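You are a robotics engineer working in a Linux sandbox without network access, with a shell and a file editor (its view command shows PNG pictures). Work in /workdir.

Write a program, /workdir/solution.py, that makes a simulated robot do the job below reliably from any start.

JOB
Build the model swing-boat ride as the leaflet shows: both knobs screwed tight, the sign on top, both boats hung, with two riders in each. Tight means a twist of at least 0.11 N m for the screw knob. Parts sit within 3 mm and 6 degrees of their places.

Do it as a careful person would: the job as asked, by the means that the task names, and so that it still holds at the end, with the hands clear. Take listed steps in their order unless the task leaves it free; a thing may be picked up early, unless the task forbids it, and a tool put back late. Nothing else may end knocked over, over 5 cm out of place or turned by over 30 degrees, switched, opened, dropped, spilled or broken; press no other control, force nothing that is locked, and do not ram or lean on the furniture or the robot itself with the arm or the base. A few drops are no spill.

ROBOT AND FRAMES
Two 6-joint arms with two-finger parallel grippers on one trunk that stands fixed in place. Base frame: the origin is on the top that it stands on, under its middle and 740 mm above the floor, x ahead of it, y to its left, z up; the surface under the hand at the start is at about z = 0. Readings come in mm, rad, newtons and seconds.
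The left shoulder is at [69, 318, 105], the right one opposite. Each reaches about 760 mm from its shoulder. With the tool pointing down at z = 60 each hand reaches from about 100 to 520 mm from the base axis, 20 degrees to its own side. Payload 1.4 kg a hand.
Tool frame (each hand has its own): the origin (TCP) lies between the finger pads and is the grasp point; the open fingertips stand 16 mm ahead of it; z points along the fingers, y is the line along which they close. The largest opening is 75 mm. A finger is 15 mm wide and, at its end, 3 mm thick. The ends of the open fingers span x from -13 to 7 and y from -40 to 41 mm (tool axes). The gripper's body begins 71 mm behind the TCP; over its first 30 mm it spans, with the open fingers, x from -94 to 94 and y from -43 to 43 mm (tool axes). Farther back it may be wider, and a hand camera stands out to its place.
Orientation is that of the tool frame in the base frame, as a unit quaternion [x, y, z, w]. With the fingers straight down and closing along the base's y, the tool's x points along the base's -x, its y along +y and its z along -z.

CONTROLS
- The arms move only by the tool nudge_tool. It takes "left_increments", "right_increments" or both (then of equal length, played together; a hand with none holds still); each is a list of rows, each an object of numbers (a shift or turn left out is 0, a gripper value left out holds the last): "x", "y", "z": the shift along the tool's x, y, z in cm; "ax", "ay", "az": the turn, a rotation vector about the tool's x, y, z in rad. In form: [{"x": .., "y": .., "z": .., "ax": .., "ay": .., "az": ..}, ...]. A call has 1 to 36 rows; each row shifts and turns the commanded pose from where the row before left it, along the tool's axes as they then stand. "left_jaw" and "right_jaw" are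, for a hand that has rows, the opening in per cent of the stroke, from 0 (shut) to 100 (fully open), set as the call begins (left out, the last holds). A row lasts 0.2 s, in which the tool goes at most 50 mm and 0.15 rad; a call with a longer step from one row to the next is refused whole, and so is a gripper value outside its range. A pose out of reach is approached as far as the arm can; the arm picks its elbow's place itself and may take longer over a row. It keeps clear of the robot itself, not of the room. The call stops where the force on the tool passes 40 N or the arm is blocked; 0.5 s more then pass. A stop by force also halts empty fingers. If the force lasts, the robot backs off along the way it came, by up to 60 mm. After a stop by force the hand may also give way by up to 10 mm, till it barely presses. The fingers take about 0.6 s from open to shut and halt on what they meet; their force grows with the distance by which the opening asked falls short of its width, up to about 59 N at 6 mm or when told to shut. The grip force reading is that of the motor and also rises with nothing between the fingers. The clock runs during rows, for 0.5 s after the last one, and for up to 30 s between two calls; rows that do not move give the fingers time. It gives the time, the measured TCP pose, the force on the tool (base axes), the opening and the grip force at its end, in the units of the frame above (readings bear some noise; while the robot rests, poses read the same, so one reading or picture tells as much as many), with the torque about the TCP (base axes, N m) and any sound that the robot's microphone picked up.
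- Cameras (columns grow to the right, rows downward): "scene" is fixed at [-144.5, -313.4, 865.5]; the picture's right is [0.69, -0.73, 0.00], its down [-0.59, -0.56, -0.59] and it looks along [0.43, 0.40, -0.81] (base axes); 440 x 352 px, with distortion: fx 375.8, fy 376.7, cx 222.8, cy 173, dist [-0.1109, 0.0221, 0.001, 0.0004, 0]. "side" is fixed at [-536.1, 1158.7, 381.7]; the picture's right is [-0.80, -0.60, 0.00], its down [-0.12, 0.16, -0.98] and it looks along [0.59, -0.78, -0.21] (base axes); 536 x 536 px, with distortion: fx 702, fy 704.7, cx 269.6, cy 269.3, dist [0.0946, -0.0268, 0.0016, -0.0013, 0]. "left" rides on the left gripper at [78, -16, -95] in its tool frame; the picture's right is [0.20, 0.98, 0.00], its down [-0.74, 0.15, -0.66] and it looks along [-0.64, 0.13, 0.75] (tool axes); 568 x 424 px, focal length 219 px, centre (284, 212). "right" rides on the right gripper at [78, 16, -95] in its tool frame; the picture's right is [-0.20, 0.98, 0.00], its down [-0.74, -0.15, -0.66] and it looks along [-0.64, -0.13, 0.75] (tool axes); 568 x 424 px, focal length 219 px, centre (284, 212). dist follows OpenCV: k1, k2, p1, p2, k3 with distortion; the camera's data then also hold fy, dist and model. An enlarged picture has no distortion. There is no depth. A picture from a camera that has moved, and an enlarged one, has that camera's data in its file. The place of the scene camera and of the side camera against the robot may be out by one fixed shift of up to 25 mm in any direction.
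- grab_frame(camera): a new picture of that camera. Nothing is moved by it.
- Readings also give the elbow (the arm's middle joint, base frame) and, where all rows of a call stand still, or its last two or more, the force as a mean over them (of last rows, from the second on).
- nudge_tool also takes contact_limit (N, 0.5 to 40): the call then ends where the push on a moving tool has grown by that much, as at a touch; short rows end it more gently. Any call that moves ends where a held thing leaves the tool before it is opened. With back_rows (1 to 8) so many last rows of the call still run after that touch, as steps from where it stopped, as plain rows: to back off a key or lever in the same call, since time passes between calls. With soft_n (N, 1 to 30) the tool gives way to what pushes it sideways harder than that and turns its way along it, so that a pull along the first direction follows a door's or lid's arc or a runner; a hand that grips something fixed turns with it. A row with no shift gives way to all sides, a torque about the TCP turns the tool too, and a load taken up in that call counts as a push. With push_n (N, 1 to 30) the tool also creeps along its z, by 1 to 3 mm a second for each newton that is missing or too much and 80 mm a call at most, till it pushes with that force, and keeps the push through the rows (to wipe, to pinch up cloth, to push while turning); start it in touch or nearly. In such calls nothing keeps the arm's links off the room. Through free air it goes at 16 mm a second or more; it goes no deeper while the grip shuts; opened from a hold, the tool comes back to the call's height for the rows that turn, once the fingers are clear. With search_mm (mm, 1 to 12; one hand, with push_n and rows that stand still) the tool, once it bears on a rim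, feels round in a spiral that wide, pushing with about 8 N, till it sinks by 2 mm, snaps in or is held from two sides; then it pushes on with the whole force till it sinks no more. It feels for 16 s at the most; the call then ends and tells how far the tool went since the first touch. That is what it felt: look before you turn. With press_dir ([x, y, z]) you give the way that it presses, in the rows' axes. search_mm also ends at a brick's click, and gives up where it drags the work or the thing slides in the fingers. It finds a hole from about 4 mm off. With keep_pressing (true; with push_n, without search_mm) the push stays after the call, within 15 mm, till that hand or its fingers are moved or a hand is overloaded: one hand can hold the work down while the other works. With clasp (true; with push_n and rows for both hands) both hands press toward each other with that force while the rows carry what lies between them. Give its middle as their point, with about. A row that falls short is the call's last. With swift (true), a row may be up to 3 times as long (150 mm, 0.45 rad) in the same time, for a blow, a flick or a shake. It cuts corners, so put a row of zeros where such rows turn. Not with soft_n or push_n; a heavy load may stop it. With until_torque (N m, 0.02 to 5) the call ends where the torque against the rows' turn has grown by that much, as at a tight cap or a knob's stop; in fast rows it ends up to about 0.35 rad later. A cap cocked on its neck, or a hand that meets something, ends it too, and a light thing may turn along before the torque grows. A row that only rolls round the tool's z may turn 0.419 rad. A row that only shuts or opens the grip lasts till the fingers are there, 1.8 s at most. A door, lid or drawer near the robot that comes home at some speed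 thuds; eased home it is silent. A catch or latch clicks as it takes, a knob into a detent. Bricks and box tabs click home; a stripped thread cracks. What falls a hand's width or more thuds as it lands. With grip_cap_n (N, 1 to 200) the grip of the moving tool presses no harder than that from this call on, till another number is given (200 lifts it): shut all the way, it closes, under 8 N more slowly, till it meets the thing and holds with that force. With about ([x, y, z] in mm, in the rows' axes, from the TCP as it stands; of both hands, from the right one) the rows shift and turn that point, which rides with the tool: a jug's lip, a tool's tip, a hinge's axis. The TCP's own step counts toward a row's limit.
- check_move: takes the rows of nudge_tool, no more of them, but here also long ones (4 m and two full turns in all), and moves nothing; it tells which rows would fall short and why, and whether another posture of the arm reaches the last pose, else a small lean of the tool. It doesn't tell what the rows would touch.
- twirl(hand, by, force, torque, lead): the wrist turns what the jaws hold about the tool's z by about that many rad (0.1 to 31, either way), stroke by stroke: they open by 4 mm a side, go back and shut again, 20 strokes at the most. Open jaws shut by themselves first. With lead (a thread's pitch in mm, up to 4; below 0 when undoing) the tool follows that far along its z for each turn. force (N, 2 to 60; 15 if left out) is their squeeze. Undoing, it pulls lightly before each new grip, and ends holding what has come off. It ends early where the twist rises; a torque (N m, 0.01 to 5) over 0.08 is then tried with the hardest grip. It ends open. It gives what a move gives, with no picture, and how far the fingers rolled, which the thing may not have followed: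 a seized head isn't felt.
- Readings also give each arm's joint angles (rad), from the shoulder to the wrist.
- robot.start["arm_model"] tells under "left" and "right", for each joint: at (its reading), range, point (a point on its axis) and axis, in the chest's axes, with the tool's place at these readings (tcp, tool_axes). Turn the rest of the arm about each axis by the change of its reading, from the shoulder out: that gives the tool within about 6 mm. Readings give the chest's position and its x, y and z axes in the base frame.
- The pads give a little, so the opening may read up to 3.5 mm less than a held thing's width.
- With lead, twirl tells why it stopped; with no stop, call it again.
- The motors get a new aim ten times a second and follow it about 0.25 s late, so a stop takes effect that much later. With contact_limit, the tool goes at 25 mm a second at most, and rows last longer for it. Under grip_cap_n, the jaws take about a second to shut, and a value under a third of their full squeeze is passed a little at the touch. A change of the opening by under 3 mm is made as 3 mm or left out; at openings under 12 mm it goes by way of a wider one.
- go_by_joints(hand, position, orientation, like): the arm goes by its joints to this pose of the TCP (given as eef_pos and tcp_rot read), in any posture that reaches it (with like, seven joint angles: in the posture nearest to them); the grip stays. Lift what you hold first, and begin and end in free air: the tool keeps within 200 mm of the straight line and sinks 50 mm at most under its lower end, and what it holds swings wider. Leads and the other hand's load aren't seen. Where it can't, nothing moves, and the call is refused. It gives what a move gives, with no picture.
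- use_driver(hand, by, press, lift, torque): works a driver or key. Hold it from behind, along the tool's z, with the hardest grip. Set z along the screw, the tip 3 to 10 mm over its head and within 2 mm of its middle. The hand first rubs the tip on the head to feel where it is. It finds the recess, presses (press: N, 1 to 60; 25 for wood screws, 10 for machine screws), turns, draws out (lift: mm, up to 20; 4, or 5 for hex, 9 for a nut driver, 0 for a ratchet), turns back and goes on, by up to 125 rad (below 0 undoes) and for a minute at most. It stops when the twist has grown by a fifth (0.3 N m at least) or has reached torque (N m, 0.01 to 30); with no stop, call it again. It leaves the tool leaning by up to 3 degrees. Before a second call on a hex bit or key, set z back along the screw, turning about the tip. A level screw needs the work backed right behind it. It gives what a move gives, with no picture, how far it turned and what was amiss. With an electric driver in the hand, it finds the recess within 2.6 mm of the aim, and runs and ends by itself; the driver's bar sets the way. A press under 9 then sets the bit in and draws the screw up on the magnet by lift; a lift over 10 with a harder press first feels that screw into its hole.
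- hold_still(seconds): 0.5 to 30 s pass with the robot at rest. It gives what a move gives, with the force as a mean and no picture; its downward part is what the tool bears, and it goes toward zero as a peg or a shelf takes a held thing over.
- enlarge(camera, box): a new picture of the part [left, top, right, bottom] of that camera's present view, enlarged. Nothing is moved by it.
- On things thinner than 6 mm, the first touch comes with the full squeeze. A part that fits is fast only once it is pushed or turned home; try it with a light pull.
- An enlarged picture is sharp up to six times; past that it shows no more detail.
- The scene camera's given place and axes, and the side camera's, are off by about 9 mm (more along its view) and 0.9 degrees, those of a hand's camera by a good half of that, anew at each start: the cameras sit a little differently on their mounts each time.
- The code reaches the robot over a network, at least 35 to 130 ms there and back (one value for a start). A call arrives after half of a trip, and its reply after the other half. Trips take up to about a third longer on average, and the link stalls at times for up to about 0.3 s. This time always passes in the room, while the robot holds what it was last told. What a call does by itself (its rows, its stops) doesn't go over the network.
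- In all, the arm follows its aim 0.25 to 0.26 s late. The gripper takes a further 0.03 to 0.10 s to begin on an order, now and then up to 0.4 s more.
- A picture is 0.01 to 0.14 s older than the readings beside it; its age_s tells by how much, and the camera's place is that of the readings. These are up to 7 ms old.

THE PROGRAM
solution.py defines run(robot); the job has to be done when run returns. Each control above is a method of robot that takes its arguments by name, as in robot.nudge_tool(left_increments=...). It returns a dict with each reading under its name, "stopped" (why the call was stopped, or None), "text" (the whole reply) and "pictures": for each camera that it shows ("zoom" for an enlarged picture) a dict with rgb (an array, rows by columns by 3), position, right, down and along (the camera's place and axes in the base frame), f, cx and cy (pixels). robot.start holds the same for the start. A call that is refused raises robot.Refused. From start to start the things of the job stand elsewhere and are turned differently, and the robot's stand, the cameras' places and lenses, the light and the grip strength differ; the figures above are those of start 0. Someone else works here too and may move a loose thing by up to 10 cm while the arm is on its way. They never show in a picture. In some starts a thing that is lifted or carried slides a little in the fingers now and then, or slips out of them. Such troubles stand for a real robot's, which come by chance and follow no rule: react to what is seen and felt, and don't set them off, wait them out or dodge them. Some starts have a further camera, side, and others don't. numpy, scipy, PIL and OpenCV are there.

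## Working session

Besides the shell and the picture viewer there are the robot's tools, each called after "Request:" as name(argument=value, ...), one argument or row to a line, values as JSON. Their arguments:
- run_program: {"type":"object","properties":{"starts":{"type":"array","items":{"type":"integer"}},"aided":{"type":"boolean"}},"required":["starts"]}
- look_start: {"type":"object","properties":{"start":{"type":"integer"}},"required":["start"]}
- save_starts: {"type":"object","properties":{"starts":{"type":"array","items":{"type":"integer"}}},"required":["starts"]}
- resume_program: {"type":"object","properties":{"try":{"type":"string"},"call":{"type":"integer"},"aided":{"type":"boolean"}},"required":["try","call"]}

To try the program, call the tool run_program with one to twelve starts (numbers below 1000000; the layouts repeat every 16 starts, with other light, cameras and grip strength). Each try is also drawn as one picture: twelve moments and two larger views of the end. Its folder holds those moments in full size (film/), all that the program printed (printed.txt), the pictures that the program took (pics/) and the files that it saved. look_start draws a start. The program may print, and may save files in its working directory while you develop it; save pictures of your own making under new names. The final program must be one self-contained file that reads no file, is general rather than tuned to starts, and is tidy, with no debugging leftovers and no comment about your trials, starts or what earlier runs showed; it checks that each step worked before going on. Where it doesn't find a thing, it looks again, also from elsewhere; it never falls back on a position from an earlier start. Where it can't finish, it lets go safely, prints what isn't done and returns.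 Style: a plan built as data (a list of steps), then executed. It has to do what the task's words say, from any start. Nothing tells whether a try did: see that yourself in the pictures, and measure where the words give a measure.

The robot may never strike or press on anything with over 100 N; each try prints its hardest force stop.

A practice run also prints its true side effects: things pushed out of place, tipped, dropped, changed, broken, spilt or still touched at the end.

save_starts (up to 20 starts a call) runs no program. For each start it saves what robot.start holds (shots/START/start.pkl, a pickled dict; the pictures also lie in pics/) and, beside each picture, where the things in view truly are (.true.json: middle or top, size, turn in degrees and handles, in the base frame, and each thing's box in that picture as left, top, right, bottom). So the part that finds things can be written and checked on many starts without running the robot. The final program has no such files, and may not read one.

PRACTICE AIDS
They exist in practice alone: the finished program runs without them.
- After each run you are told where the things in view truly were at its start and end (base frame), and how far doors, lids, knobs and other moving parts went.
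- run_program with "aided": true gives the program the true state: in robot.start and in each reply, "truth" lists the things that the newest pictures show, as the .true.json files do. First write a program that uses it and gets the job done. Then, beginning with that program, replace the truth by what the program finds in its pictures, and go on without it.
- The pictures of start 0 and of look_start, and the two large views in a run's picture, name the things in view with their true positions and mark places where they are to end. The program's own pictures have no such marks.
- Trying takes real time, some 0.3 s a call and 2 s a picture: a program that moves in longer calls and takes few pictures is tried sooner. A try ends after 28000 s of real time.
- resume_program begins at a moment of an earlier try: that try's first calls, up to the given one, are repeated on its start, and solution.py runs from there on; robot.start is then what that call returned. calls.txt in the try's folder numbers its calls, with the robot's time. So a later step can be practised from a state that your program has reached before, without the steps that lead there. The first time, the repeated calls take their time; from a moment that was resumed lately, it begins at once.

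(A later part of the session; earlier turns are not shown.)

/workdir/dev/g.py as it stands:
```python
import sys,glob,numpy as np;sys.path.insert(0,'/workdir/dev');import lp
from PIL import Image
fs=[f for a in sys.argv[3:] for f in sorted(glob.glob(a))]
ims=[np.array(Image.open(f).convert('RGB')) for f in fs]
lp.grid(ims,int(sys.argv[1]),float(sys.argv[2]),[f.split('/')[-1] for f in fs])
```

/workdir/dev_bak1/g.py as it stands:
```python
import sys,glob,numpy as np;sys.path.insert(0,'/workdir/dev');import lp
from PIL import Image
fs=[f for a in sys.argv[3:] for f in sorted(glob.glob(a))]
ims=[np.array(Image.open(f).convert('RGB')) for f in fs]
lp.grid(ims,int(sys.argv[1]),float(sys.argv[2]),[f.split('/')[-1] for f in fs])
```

Request:
run_program(
  starts=[8,9,10,11,12,13,14,15],
  aided=true,
)

```text
start 8: the program ran to its end; ended at 46 s after 29 calls; force stops 0; side effects: none; picture: runs/039_start8/film.png
truly, at the start (base frame, mm): ride base middle [229.0, 178.0, 11.0], turned -91.0 degrees; a-frame middle [345.0, 497.0, 91.0], turned -99.0 degrees; a-frame middle [328.0, 398.0, 91.0], turned -99.0 degrees; cross beam middle [157.0, 497.0, 34.0], turned -99.0 degrees; swing boat middle [345.0, -23.0, 88.0], turned -88.0 degrees; swing boat middle [348.0, -123.0, 88.0], turned -88.0 degrees; rider doll middle [175.0, -13.0, 39.0], turned -88.0 degrees; rider doll middle [177.0, -68.0, 39.0], turned -88.0 degrees; rider doll middle [178.0, -123.0, 39.0], turned -88.0 degrees; rider doll middle [180.0, -178.0, 39.0], turned -88.0 degrees; ride sign middle [242.0, -96.0, 33.0], turned -88.0 degrees; screw knob middle [231.0, 515.0, 34.0], turned -99.0 degrees; screw knob middle [215.0, 417.0, 34.0], turned -99.0 degrees; swing-boat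 ride leaflet middle [556.0, 150.0, 133.0], turned -92.0 degrees; frame board middle [266.0, 479.0, 14.0], turned -99.0 degrees; boat board middle [277.0, -95.0, 10.0], turned -88.0 degrees
truly, at the end (base frame, mm): ride base middle [229.0, 178.0, 11.0], turned -91.0 degrees; a-frame middle [345.0, 497.0, 91.0], turned -99.0 degrees; a-frame middle [328.0, 398.0, 91.0], turned -99.0 degrees; cross beam middle [157.0, 497.0, 34.0], turned -99.0 degrees; swing boat middle [345.0, -23.0, 88.0], turned -88.0 degrees; swing boat middle [348.0, -123.0, 88.0], turned -88.0 degrees; rider doll middle [175.0, -13.0, 39.0], turned -88.0 degrees; rider doll middle [177.0, -68.0, 39.0], turned -88.0 degrees; rider doll middle [178.0, -123.0, 39.0], turned -88.0 degrees; rider doll middle [180.0, -178.0, 39.0], turned -88.0 degrees; ride sign middle [242.0, -96.0, 33.0], turned -88.0 degrees; screw knob middle [231.0, 515.0, 34.0], turned -99.0 degrees; screw knob middle [215.0, 417.0, 34.0], turned -99.0 degrees; frame board middle [266.0, 479.0, 14.0], turned -99.0 degrees; boat board middle [277.0, -95.0, 10.0], turned -88.0 degrees
0.7 1.0 1.0 1.9 2.5 0.8 1.0 321 17

start 9: the program ran to its end; ended at 47 s after 29 calls; force stops 0; side effects: none; picture: runs/039_start9/film.png
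truly, at the start (base frame, mm): ride base middle [292.0, 173.0, 11.0], turned -85.0 degrees; a-frame middle [378.0, 476.0, 91.0], turned -90.0 degrees; a-frame middle [379.0, 376.0, 91.0], turned -90.0 degrees; cross beam middle [193.0, 445.0, 34.0], turned -90.0 degrees; swing boat middle [404.0, -62.0, 88.0], turned -91.0 degrees; swing boat middle [403.0, -162.0, 88.0], turned -91.0 degrees; rider doll middle [235.0, -45.0, 39.0], turned -91.0 degrees; rider doll middle [234.0, -100.0, 39.0], turned -91.0 degrees; rider doll middle [233.0, -155.0, 39.0], turned -91.0 degrees; rider doll middle [233.0, -210.0, 39.0], turned -91.0 degrees; ride sign middle [299.0, -130.0, 33.0], turned -91.0 degrees; screw knob middle [263.0, 475.0, 34.0], turned -90.0 degrees; screw knob middle [264.0, 375.0, 34.0], turned -90.0 degrees; boat board middle [334.0, -131.0, 10.0], turned -91.0 degrees; frame board middle [303.0, 445.0, 14.0], turned -90.0 degrees; brown carton left bottom flap middle [320.0, 680.0, -242.0], turned to 0.0 degrees (shut 90.0, open 0.0)
truly, at the end (base frame, mm): ride base middle [292.0, 173.0, 11.0], turned -85.0 degrees; a-frame middle [378.0, 476.0, 91.0], turned -90.0 degrees; a-frame middle [379.0, 376.0, 91.0], turned -90.0 degrees; cross beam middle [193.0, 445.0, 34.0], turned -90.0 degrees; swing boat middle [404.0, -62.0, 88.0], turned -91.0 degrees; swing boat middle [403.0, -162.0, 88.0], turned -91.0 degrees; rider doll middle [235.0, -45.0, 39.0], turned -91.0 degrees; rider doll middle [234.0, -100.0, 39.0], turned -91.0 degrees; rider doll middle [233.0, -155.0, 39.0], turned -91.0 degrees; rider doll middle [233.0, -210.0, 39.0], turned -91.0 degrees; ride sign middle [299.0, -130.0, 33.0], turned -91.0 degrees; screw knob middle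 [263.0, 475.0, 34.0], turned -90.0 degrees; screw knob middle [264.0, 375.0, 34.0], turned -90.0 degrees; frame board middle [303.0, 445.0, 14.0], turned -90.0 degrees; boat board middle [334.0, -131.0, 10.0], turned -91.0 degrees
truly, parts that move: brown carton left bottom flap turns from 90 (shut) to 0 (open) degrees: 0 at the start, 0 to 0 on the way, 0 at the end
1.2 2.3 0.7 1.0 1.5 1.1 2.2 321 17

start 10: the program ran to its end; ended at 48 s after 29 calls; force stops 0; side effects: none; picture: runs/039_start10/film.png
truly, at the start (base frame, mm): ride base middle [325.0, 275.0, 11.0], turned -72.0 degrees; a-frame middle [383.0, 621.0, 91.0], turned -80.0 degrees; a-frame middle [400.0, 523.0, 91.0], turned -80.0 degrees; cross beam middle [206.0, 560.0, 34.0], turned -80.0 degrees; swing boat middle [400.0, 55.0, 88.0], turned -90.0 degrees; swing boat middle [400.0, -45.0, 88.0], turned -90.0 degrees; rider doll middle [230.0, 70.0, 39.0], turned -90.0 degrees; rider doll middle [230.0, 15.0, 39.0], turned -90.0 degrees; rider doll middle [230.0, -40.0, 39.0], turned -90.0 degrees; rider doll middle [230.0, -95.0, 39.0], turned -90.0 degrees; ride sign middle [295.0, -15.0, 33.0], turned -90.0 degrees; screw knob middle [270.0, 602.0, 34.0], turned -80.0 degrees; screw knob middle [287.0, 503.0, 34.0], turned -80.0 degrees; swing-boat ride leaflet middle [603.0, 264.0, 133.0], turned -89.0 degrees; boat board middle [330.0, -15.0, 10.0], turned -90.0 degrees; frame board middle [315.0, 579.0, 14.0], turned -80.0 degrees
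truly, at the end (base frame, mm): ride base middle [325.0, 275.0, 11.0], turned -72.0 degrees; a-frame middle [383.0, 621.0, 91.0], turned -80.0 degrees; a-frame middle [400.0, 523.0, 91.0], turned -80.0 degrees; cross beam middle [206.0, 560.0, 34.0], turned -80.0 degrees; swing boat middle [400.0, 55.0, 88.0], turned -90.0 degrees; swing boat middle [400.0, -45.0, 88.0], turned -90.0 degrees; rider doll middle [230.0, 70.0, 39.0], turned -90.0 degrees; rider doll middle [230.0, 15.0, 39.0], turned -90.0 degrees; rider doll middle [230.0, -40.0, 39.0], turned -90.0 degrees; rider doll middle [230.0, -95.0, 39.0], turned -90.0 degrees; ride sign middle [295.0, -15.0, 33.0], turned -90.0 degrees; screw knob middle [270.0, 602.0, 34.0], turned -80.0 degrees; screw knob middle [287.0, 503.0, 34.0], turned -80.0 degrees; frame board middle [315.0, 579.0, 14.0], turned -80.0 degrees
1.1 1.6 0.9 0.5 1.0 0.8 0.8 332 17

start 11: the program ran to its end; ended at 47 s after 29 calls; force stops 0; side effects: none; picture: runs/039_start11/film.png
truly, at the start (base frame, mm): ride base middle [323.0, 261.0, 11.0], turned -91.0 degrees; a-frame middle [394.0, 582.0, 91.0], turned -92.0 degrees; a-frame middle [391.0, 482.0, 91.0], turned -92.0 degrees; cross beam middle [208.0, 558.0, 34.0], turned -92.0 degrees; swing boat middle [401.0, 67.0, 88.0], turned -88.0 degrees; swing boat middle [405.0, -33.0, 88.0], turned -88.0 degrees; rider doll middle [231.0, 76.0, 39.0], turned -88.0 degrees; rider doll middle [233.0, 21.0, 39.0], turned -88.0 degrees; rider doll middle [235.0, -34.0, 39.0], turned -88.0 degrees; rider doll middle [236.0, -89.0, 39.0], turned -88.0 degrees; ride sign middle [299.0, -7.0, 33.0], turned -88.0 degrees; screw knob middle [279.0,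 586.0, 34.0], turned -92.0 degrees; screw knob middle [276.0, 486.0, 34.0], turned -92.0 degrees; swing-boat ride leaflet middle [609.0, 265.0, 133.0], turned -92.0 degrees; frame board middle [318.0, 555.0, 14.0], turned -92.0 degrees; boat board middle [334.0, -5.0, 10.0], turned -88.0 degrees
truly, at the end (base frame, mm): ride base middle [323.0, 261.0, 11.0], turned -91.0 degrees; a-frame middle [394.0, 582.0, 91.0], turned -92.0 degrees; a-frame middle [391.0, 482.0, 91.0], turned -92.0 degrees; cross beam middle [208.0, 558.0, 34.0], turned -92.0 degrees; swing boat middle [401.0, 67.0, 88.0], turned -88.0 degrees; swing boat middle [405.0, -33.0, 88.0], turned -88.0 degrees; rider doll middle [231.0, 76.0, 39.0], turned -88.0 degrees; rider doll middle [233.0, 21.0, 39.0], turned -88.0 degrees; rider doll middle [235.0, -34.0, 39.0], turned -88.0 degrees; rider doll middle [236.0, -89.0, 39.0], turned -88.0 degrees; ride sign middle [299.0, -7.0, 33.0], turned -88.0 degrees; screw knob middle [279.0, 586.0, 34.0], turned -92.0 degrees; screw knob middle [276.0, 486.0, 34.0], turned -92.0 degrees; frame board middle [318.0, 555.0, 14.0], turned -92.0 degrees
2.0 2.5 2.0 2.1 1.8 2.1 1.6 333 17

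start 12: the program ran to its end; ended at 48 s after 29 calls; force stops 0; side effects: none; picture: runs/039_start12/film.png
truly, at the start (base frame, mm): ride base middle [329.0, 139.0, 11.0], turned -96.0 degrees; a-frame middle [392.0, 474.0, 91.0], turned -81.0 degrees; a-frame middle [406.0, 376.0, 91.0], turned -81.0 degrees; cross beam middle [213.0, 417.0, 34.0], turned -81.0 degrees; swing boat middle [397.0, -86.0, 88.0], turned -89.0 degrees; swing boat middle [399.0, -186.0, 88.0], turned -89.0 degrees; rider doll middle [227.0, -75.0, 39.0], turned -89.0 degrees; rider doll middle [228.0, -130.0, 39.0], turned -89.0 degrees; rider doll middle [229.0, -185.0, 39.0], turned -89.0 degrees; rider doll middle [231.0, -240.0, 39.0], turned -89.0 degrees; ride sign middle [294.0, -158.0, 33.0], turned -89.0 degrees; screw knob middle [278.0, 457.0, 34.0], turned -81.0 degrees; screw knob middle [293.0, 359.0, 34.0], turned -81.0 degrees; boat board middle [329.0, -158.0, 10.0], turned -89.0 degrees; frame board middle [322.0, 434.0, 14.0], turned -81.0 degrees; swing-boat ride leaflet middle [598.0, 91.0, 133.0], turned -92.0 degrees
truly, at the end (base frame, mm): ride base middle [329.0, 139.0, 11.0], turned -96.0 degrees; a-frame middle [392.0, 474.0, 91.0], turned -81.0 degrees; a-frame middle [406.0, 376.0, 91.0], turned -81.0 degrees; cross beam middle [213.0, 417.0, 34.0], turned -81.0 degrees; swing boat middle [397.0, -86.0, 88.0], turned -89.0 degrees; swing boat middle [399.0, -186.0, 88.0], turned -89.0 degrees; rider doll middle [227.0, -75.0, 39.0], turned -89.0 degrees; rider doll middle [228.0, -130.0, 39.0], turned -89.0 degrees; rider doll middle [229.0, -185.0, 39.0], turned -89.0 degrees; rider doll middle [231.0, -240.0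, 39.0], turned -89.0 degrees; ride sign middle [294.0, -158.0, 33.0], turned -89.0 degrees; screw knob middle [278.0, 457.0, 34.0], turned -81.0 degrees; screw knob middle [293.0, 359.0, 34.0], turned -81.0 degrees; frame board middle [322.0, 434.0, 14.0], turned -81.0 degrees; boat board middle [329.0, -158.0, 10.0], turned -89.0 degrees
0.1 1.4 1.6 1.6 1.8 1.2 0.8 321 18

start 13: the program ran to its end; ended at 48 s after 29 calls; force stops 0; side effects: none; picture: runs/039_start13/film.png
truly, at the start (base frame, mm): ride base middle [272.0, 217.0, 11.0], turned -113.0 degrees; a-frame middle [355.0, 548.0, 91.0], turned -95.0 degrees; a-frame middle [346.0, 448.0, 91.0], turned -95.0 degrees; cross beam middle [168.0, 534.0, 34.0], turned -95.0 degrees; swing boat middle [350.0, 5.0, 88.0], turned -90.0 degrees; swing boat middle [350.0, -95.0, 88.0], turned -90.0 degrees; rider doll middle [180.0, 20.0, 39.0], turned -90.0 degrees; rider doll middle [180.0, -35.0, 39.0], turned -90.0 degrees; rider doll middle [180.0, -90.0, 39.0], turned -90.0 degrees; rider doll middle [180.0, -145.0, 39.0], turned -90.0 degrees; ride sign middle [245.0, -65.0, 33.0], turned -90.0 degrees; screw knob middle [240.0, 558.0, 34.0], turned -95.0 degrees; screw knob middle [232.0, 458.0, 34.0], turned -95.0 degrees; swing-boat ride leaflet middle [554.0, 228.0, 133.0], turned -87.0 degrees; frame board middle [277.0, 524.0, 14.0], turned -95.0 degrees; boat board middle [280.0, -65.0, 10.0], turned -90.0 degrees
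truly, at the end (base frame, mm): ride base middle [272.0, 217.0, 11.0], turned -113.0 degrees; a-frame middle [355.0, 548.0, 91.0], turned -95.0 degrees; a-frame middle [346.0, 448.0, 91.0], turned -95.0 degrees; cross beam middle [168.0, 534.0, 34.0], turned -95.0 degrees; swing boat middle [350.0, 5.0, 88.0], turned -90.0 degrees; swing boat middle [350.0, -95.0, 88.0], turned -90.0 degrees; rider doll middle [180.0, 20.0, 39.0], turned -90.0 degrees; rider doll middle [180.0, -35.0, 39.0], turned -90.0 degrees; rider doll middle [180.0, -90.0, 39.0], turned -90.0 degrees; rider doll middle [180.0, -145.0, 39.0], turned -90.0 degrees; ride sign middle [245.0, -65.0, 33.0], turned -90.0 degrees; screw knob middle [240.0, 558.0, 34.0], turned -95.0 degrees; screw knob middle [232.0, 458.0, 34.0], turned -95.0 degrees; frame board middle [277.0, 524.0, 14.0], turned -95.0 degrees
1.2 0.4 0.9 2.2 2.3 0.8 1.2 333 18

start 14: the program ran to its end; ended at 49 s after 29 calls; force stops 0; side effects: none; picture: runs/039_start14/film.png
truly, at the start (base frame, mm): ride base middle [327.0, 184.0, 11.0], turned -84.0 degrees; a-frame middle [387.0, 491.0, 91.0], turned -94.0 degrees; a-frame middle [380.0, 391.0, 91.0], turned -94.0 degrees; cross beam middle [201.0, 474.0, 34.0], turned -94.0 degrees; swing boat middle [403.0, -30.0, 88.0], turned -92.0 degrees; swing boat middle [398.0, -130.0, 88.0], turned -92.0 degrees; rider doll middle [233.0, -8.0, 39.0], turned -92.0 degrees; rider doll middle [231.0, -63.0, 39.0], turned -92.0 degrees; rider doll middle [229.0, -118.0, 39.0], turned -92.0 degrees; rider doll middle [226.0, -173.0, 39.0], turned -92.0 degrees; ride sign middle [295.0, -96.0, 33.0], turned -92.0 degrees; screw knob middle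 [273.0, 499.0, 34.0], turned -94.0 degrees; screw knob middle [265.0, 399.0, 34.0], turned -94.0 degrees; frame board middle [310.0, 466.0, 14.0], turned -94.0 degrees; boat board middle [330.0, -97.0, 10.0], turned -92.0 degrees
truly, at the end (base frame, mm): ride base middle [327.0, 184.0, 11.0], turned -84.0 degrees; a-frame middle [387.0, 491.0, 91.0], turned -94.0 degrees; a-frame middle [380.0, 391.0, 91.0], turned -94.0 degrees; cross beam middle [201.0, 474.0, 34.0], turned -94.0 degrees; swing boat middle [403.0, -30.0, 88.0], turned -92.0 degrees; swing boat middle [398.0, -130.0, 88.0], turned -92.0 degrees; rider doll middle [233.0, -8.0, 39.0], turned -92.0 degrees; rider doll middle [231.0, -63.0, 39.0], turned -92.0 degrees; rider doll middle [229.0, -118.0, 39.0], turned -92.0 degrees; rider doll middle [226.0, -173.0, 39.0], turned -92.0 degrees; ride sign middle [295.0, -96.0, 33.0], turned -92.0 degrees; screw knob middle [273.0, 499.0, 34.0], turned -94.0 degrees; screw knob middle [265.0, 399.0, 34.0], turned -94.0 degrees; frame board middle [310.0, 466.0, 14.0], turned -94.0 degrees
1.2 0.7 1.5 1.0 1.7 1.0 2.3 322 18

start 15: the program ran to its end; ended at 45 s after 29 calls; force stops 0; side effects: none; picture: runs/039_start15/film.png
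truly, at the start (base frame, mm): ride base middle [270.0, 80.0, 11.0], turned -63.0 degrees; a-frame middle [376.0, 423.0, 91.0], turned -88.0 degrees; a-frame middle [379.0, 323.0, 91.0], turned -88.0 degrees; cross beam middle [192.0, 386.0, 34.0], turned -88.0 degrees; swing boat middle [394.0, -163.0, 88.0], turned -88.0 degrees; swing boat middle [397.0, -262.0, 88.0], turned -88.0 degrees; rider doll middle [223.0, -153.0, 39.0], turned -88.0 degrees; rider doll middle [225.0, -208.0, 39.0], turned -88.0 degrees; rider doll middle [227.0, -263.0, 39.0], turned -88.0 degrees; rider doll middle [229.0, -318.0, 39.0], turned -88.0 degrees; ride sign middle [291.0, -236.0, 33.0], turned -88.0 degrees; screw knob middle [261.0, 419.0, 34.0], turned -88.0 degrees; screw knob middle [265.0, 319.0, 34.0], turned -88.0 degrees; boat board middle [326.0, -235.0, 10.0], turned -88.0 degrees; frame board middle [302.0, 390.0, 14.0], turned -88.0 degrees; swing-boat ride leaflet middle [605.0, 95.0, 133.0], turned -94.0 degrees
truly, at the end (base frame, mm): ride base middle [270.0, 80.0, 11.0], turned -63.0 degrees; a-frame middle [376.0, 423.0, 91.0], turned -88.0 degrees; a-frame middle [379.0, 323.0, 91.0], turned -88.0 degrees; cross beam middle [192.0, 386.0, 34.0], turned -88.0 degrees; swing boat middle [394.0, -163.0, 88.0], turned -88.0 degrees; swing boat middle [397.0, -262.0, 88.0], turned -88.0 degrees; rider doll middle [223.0, -153.0, 39.0], turned -88.0 degrees; rider doll middle [225.0, -208.0, 39.0], turned -88.0 degrees; rider doll middle [227.0, -263.0, 39.0], turned -88.0 degrees; rider doll middle [229.0, -318.0, 39.0], turned -88.0 degrees; ride sign middle [291.0, -236.0, 33.0], turned -88.0 degrees; screw knob middle [261.0, 419.0, 34.0], turned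 -88.0 degrees; screw knob middle [265.0, 319.0, 34.0], turned -88.0 degrees; frame board middle [302.0, 390.0, 14.0], turned -88.0 degrees; boat board middle [326.0, -235.0, 10.0], turned -88.0 degrees
1.9 0.9 1.5 1.6 1.7 1.2 1.3 332 17
```

```bash
cd /workdir/runs; python3 ../dev/g.py 4 0.72 '038_start2/pics/*t.png' '039_start8/pics/*t.png' ; ls 038_start2/pics
```

```text
000_left.json
000_left.png
000_right.json
000_right.png
000_scene.json
000_scene.png
000_side.json
000_side.png
009_left.json
009_left.png
013_left.json
013_left.png
016_left.json
016_left.png
019_left.json
019_left.png
026_right.json
026_right.png
029_right.json
029_right.png
033_right.json
033_right.png
```

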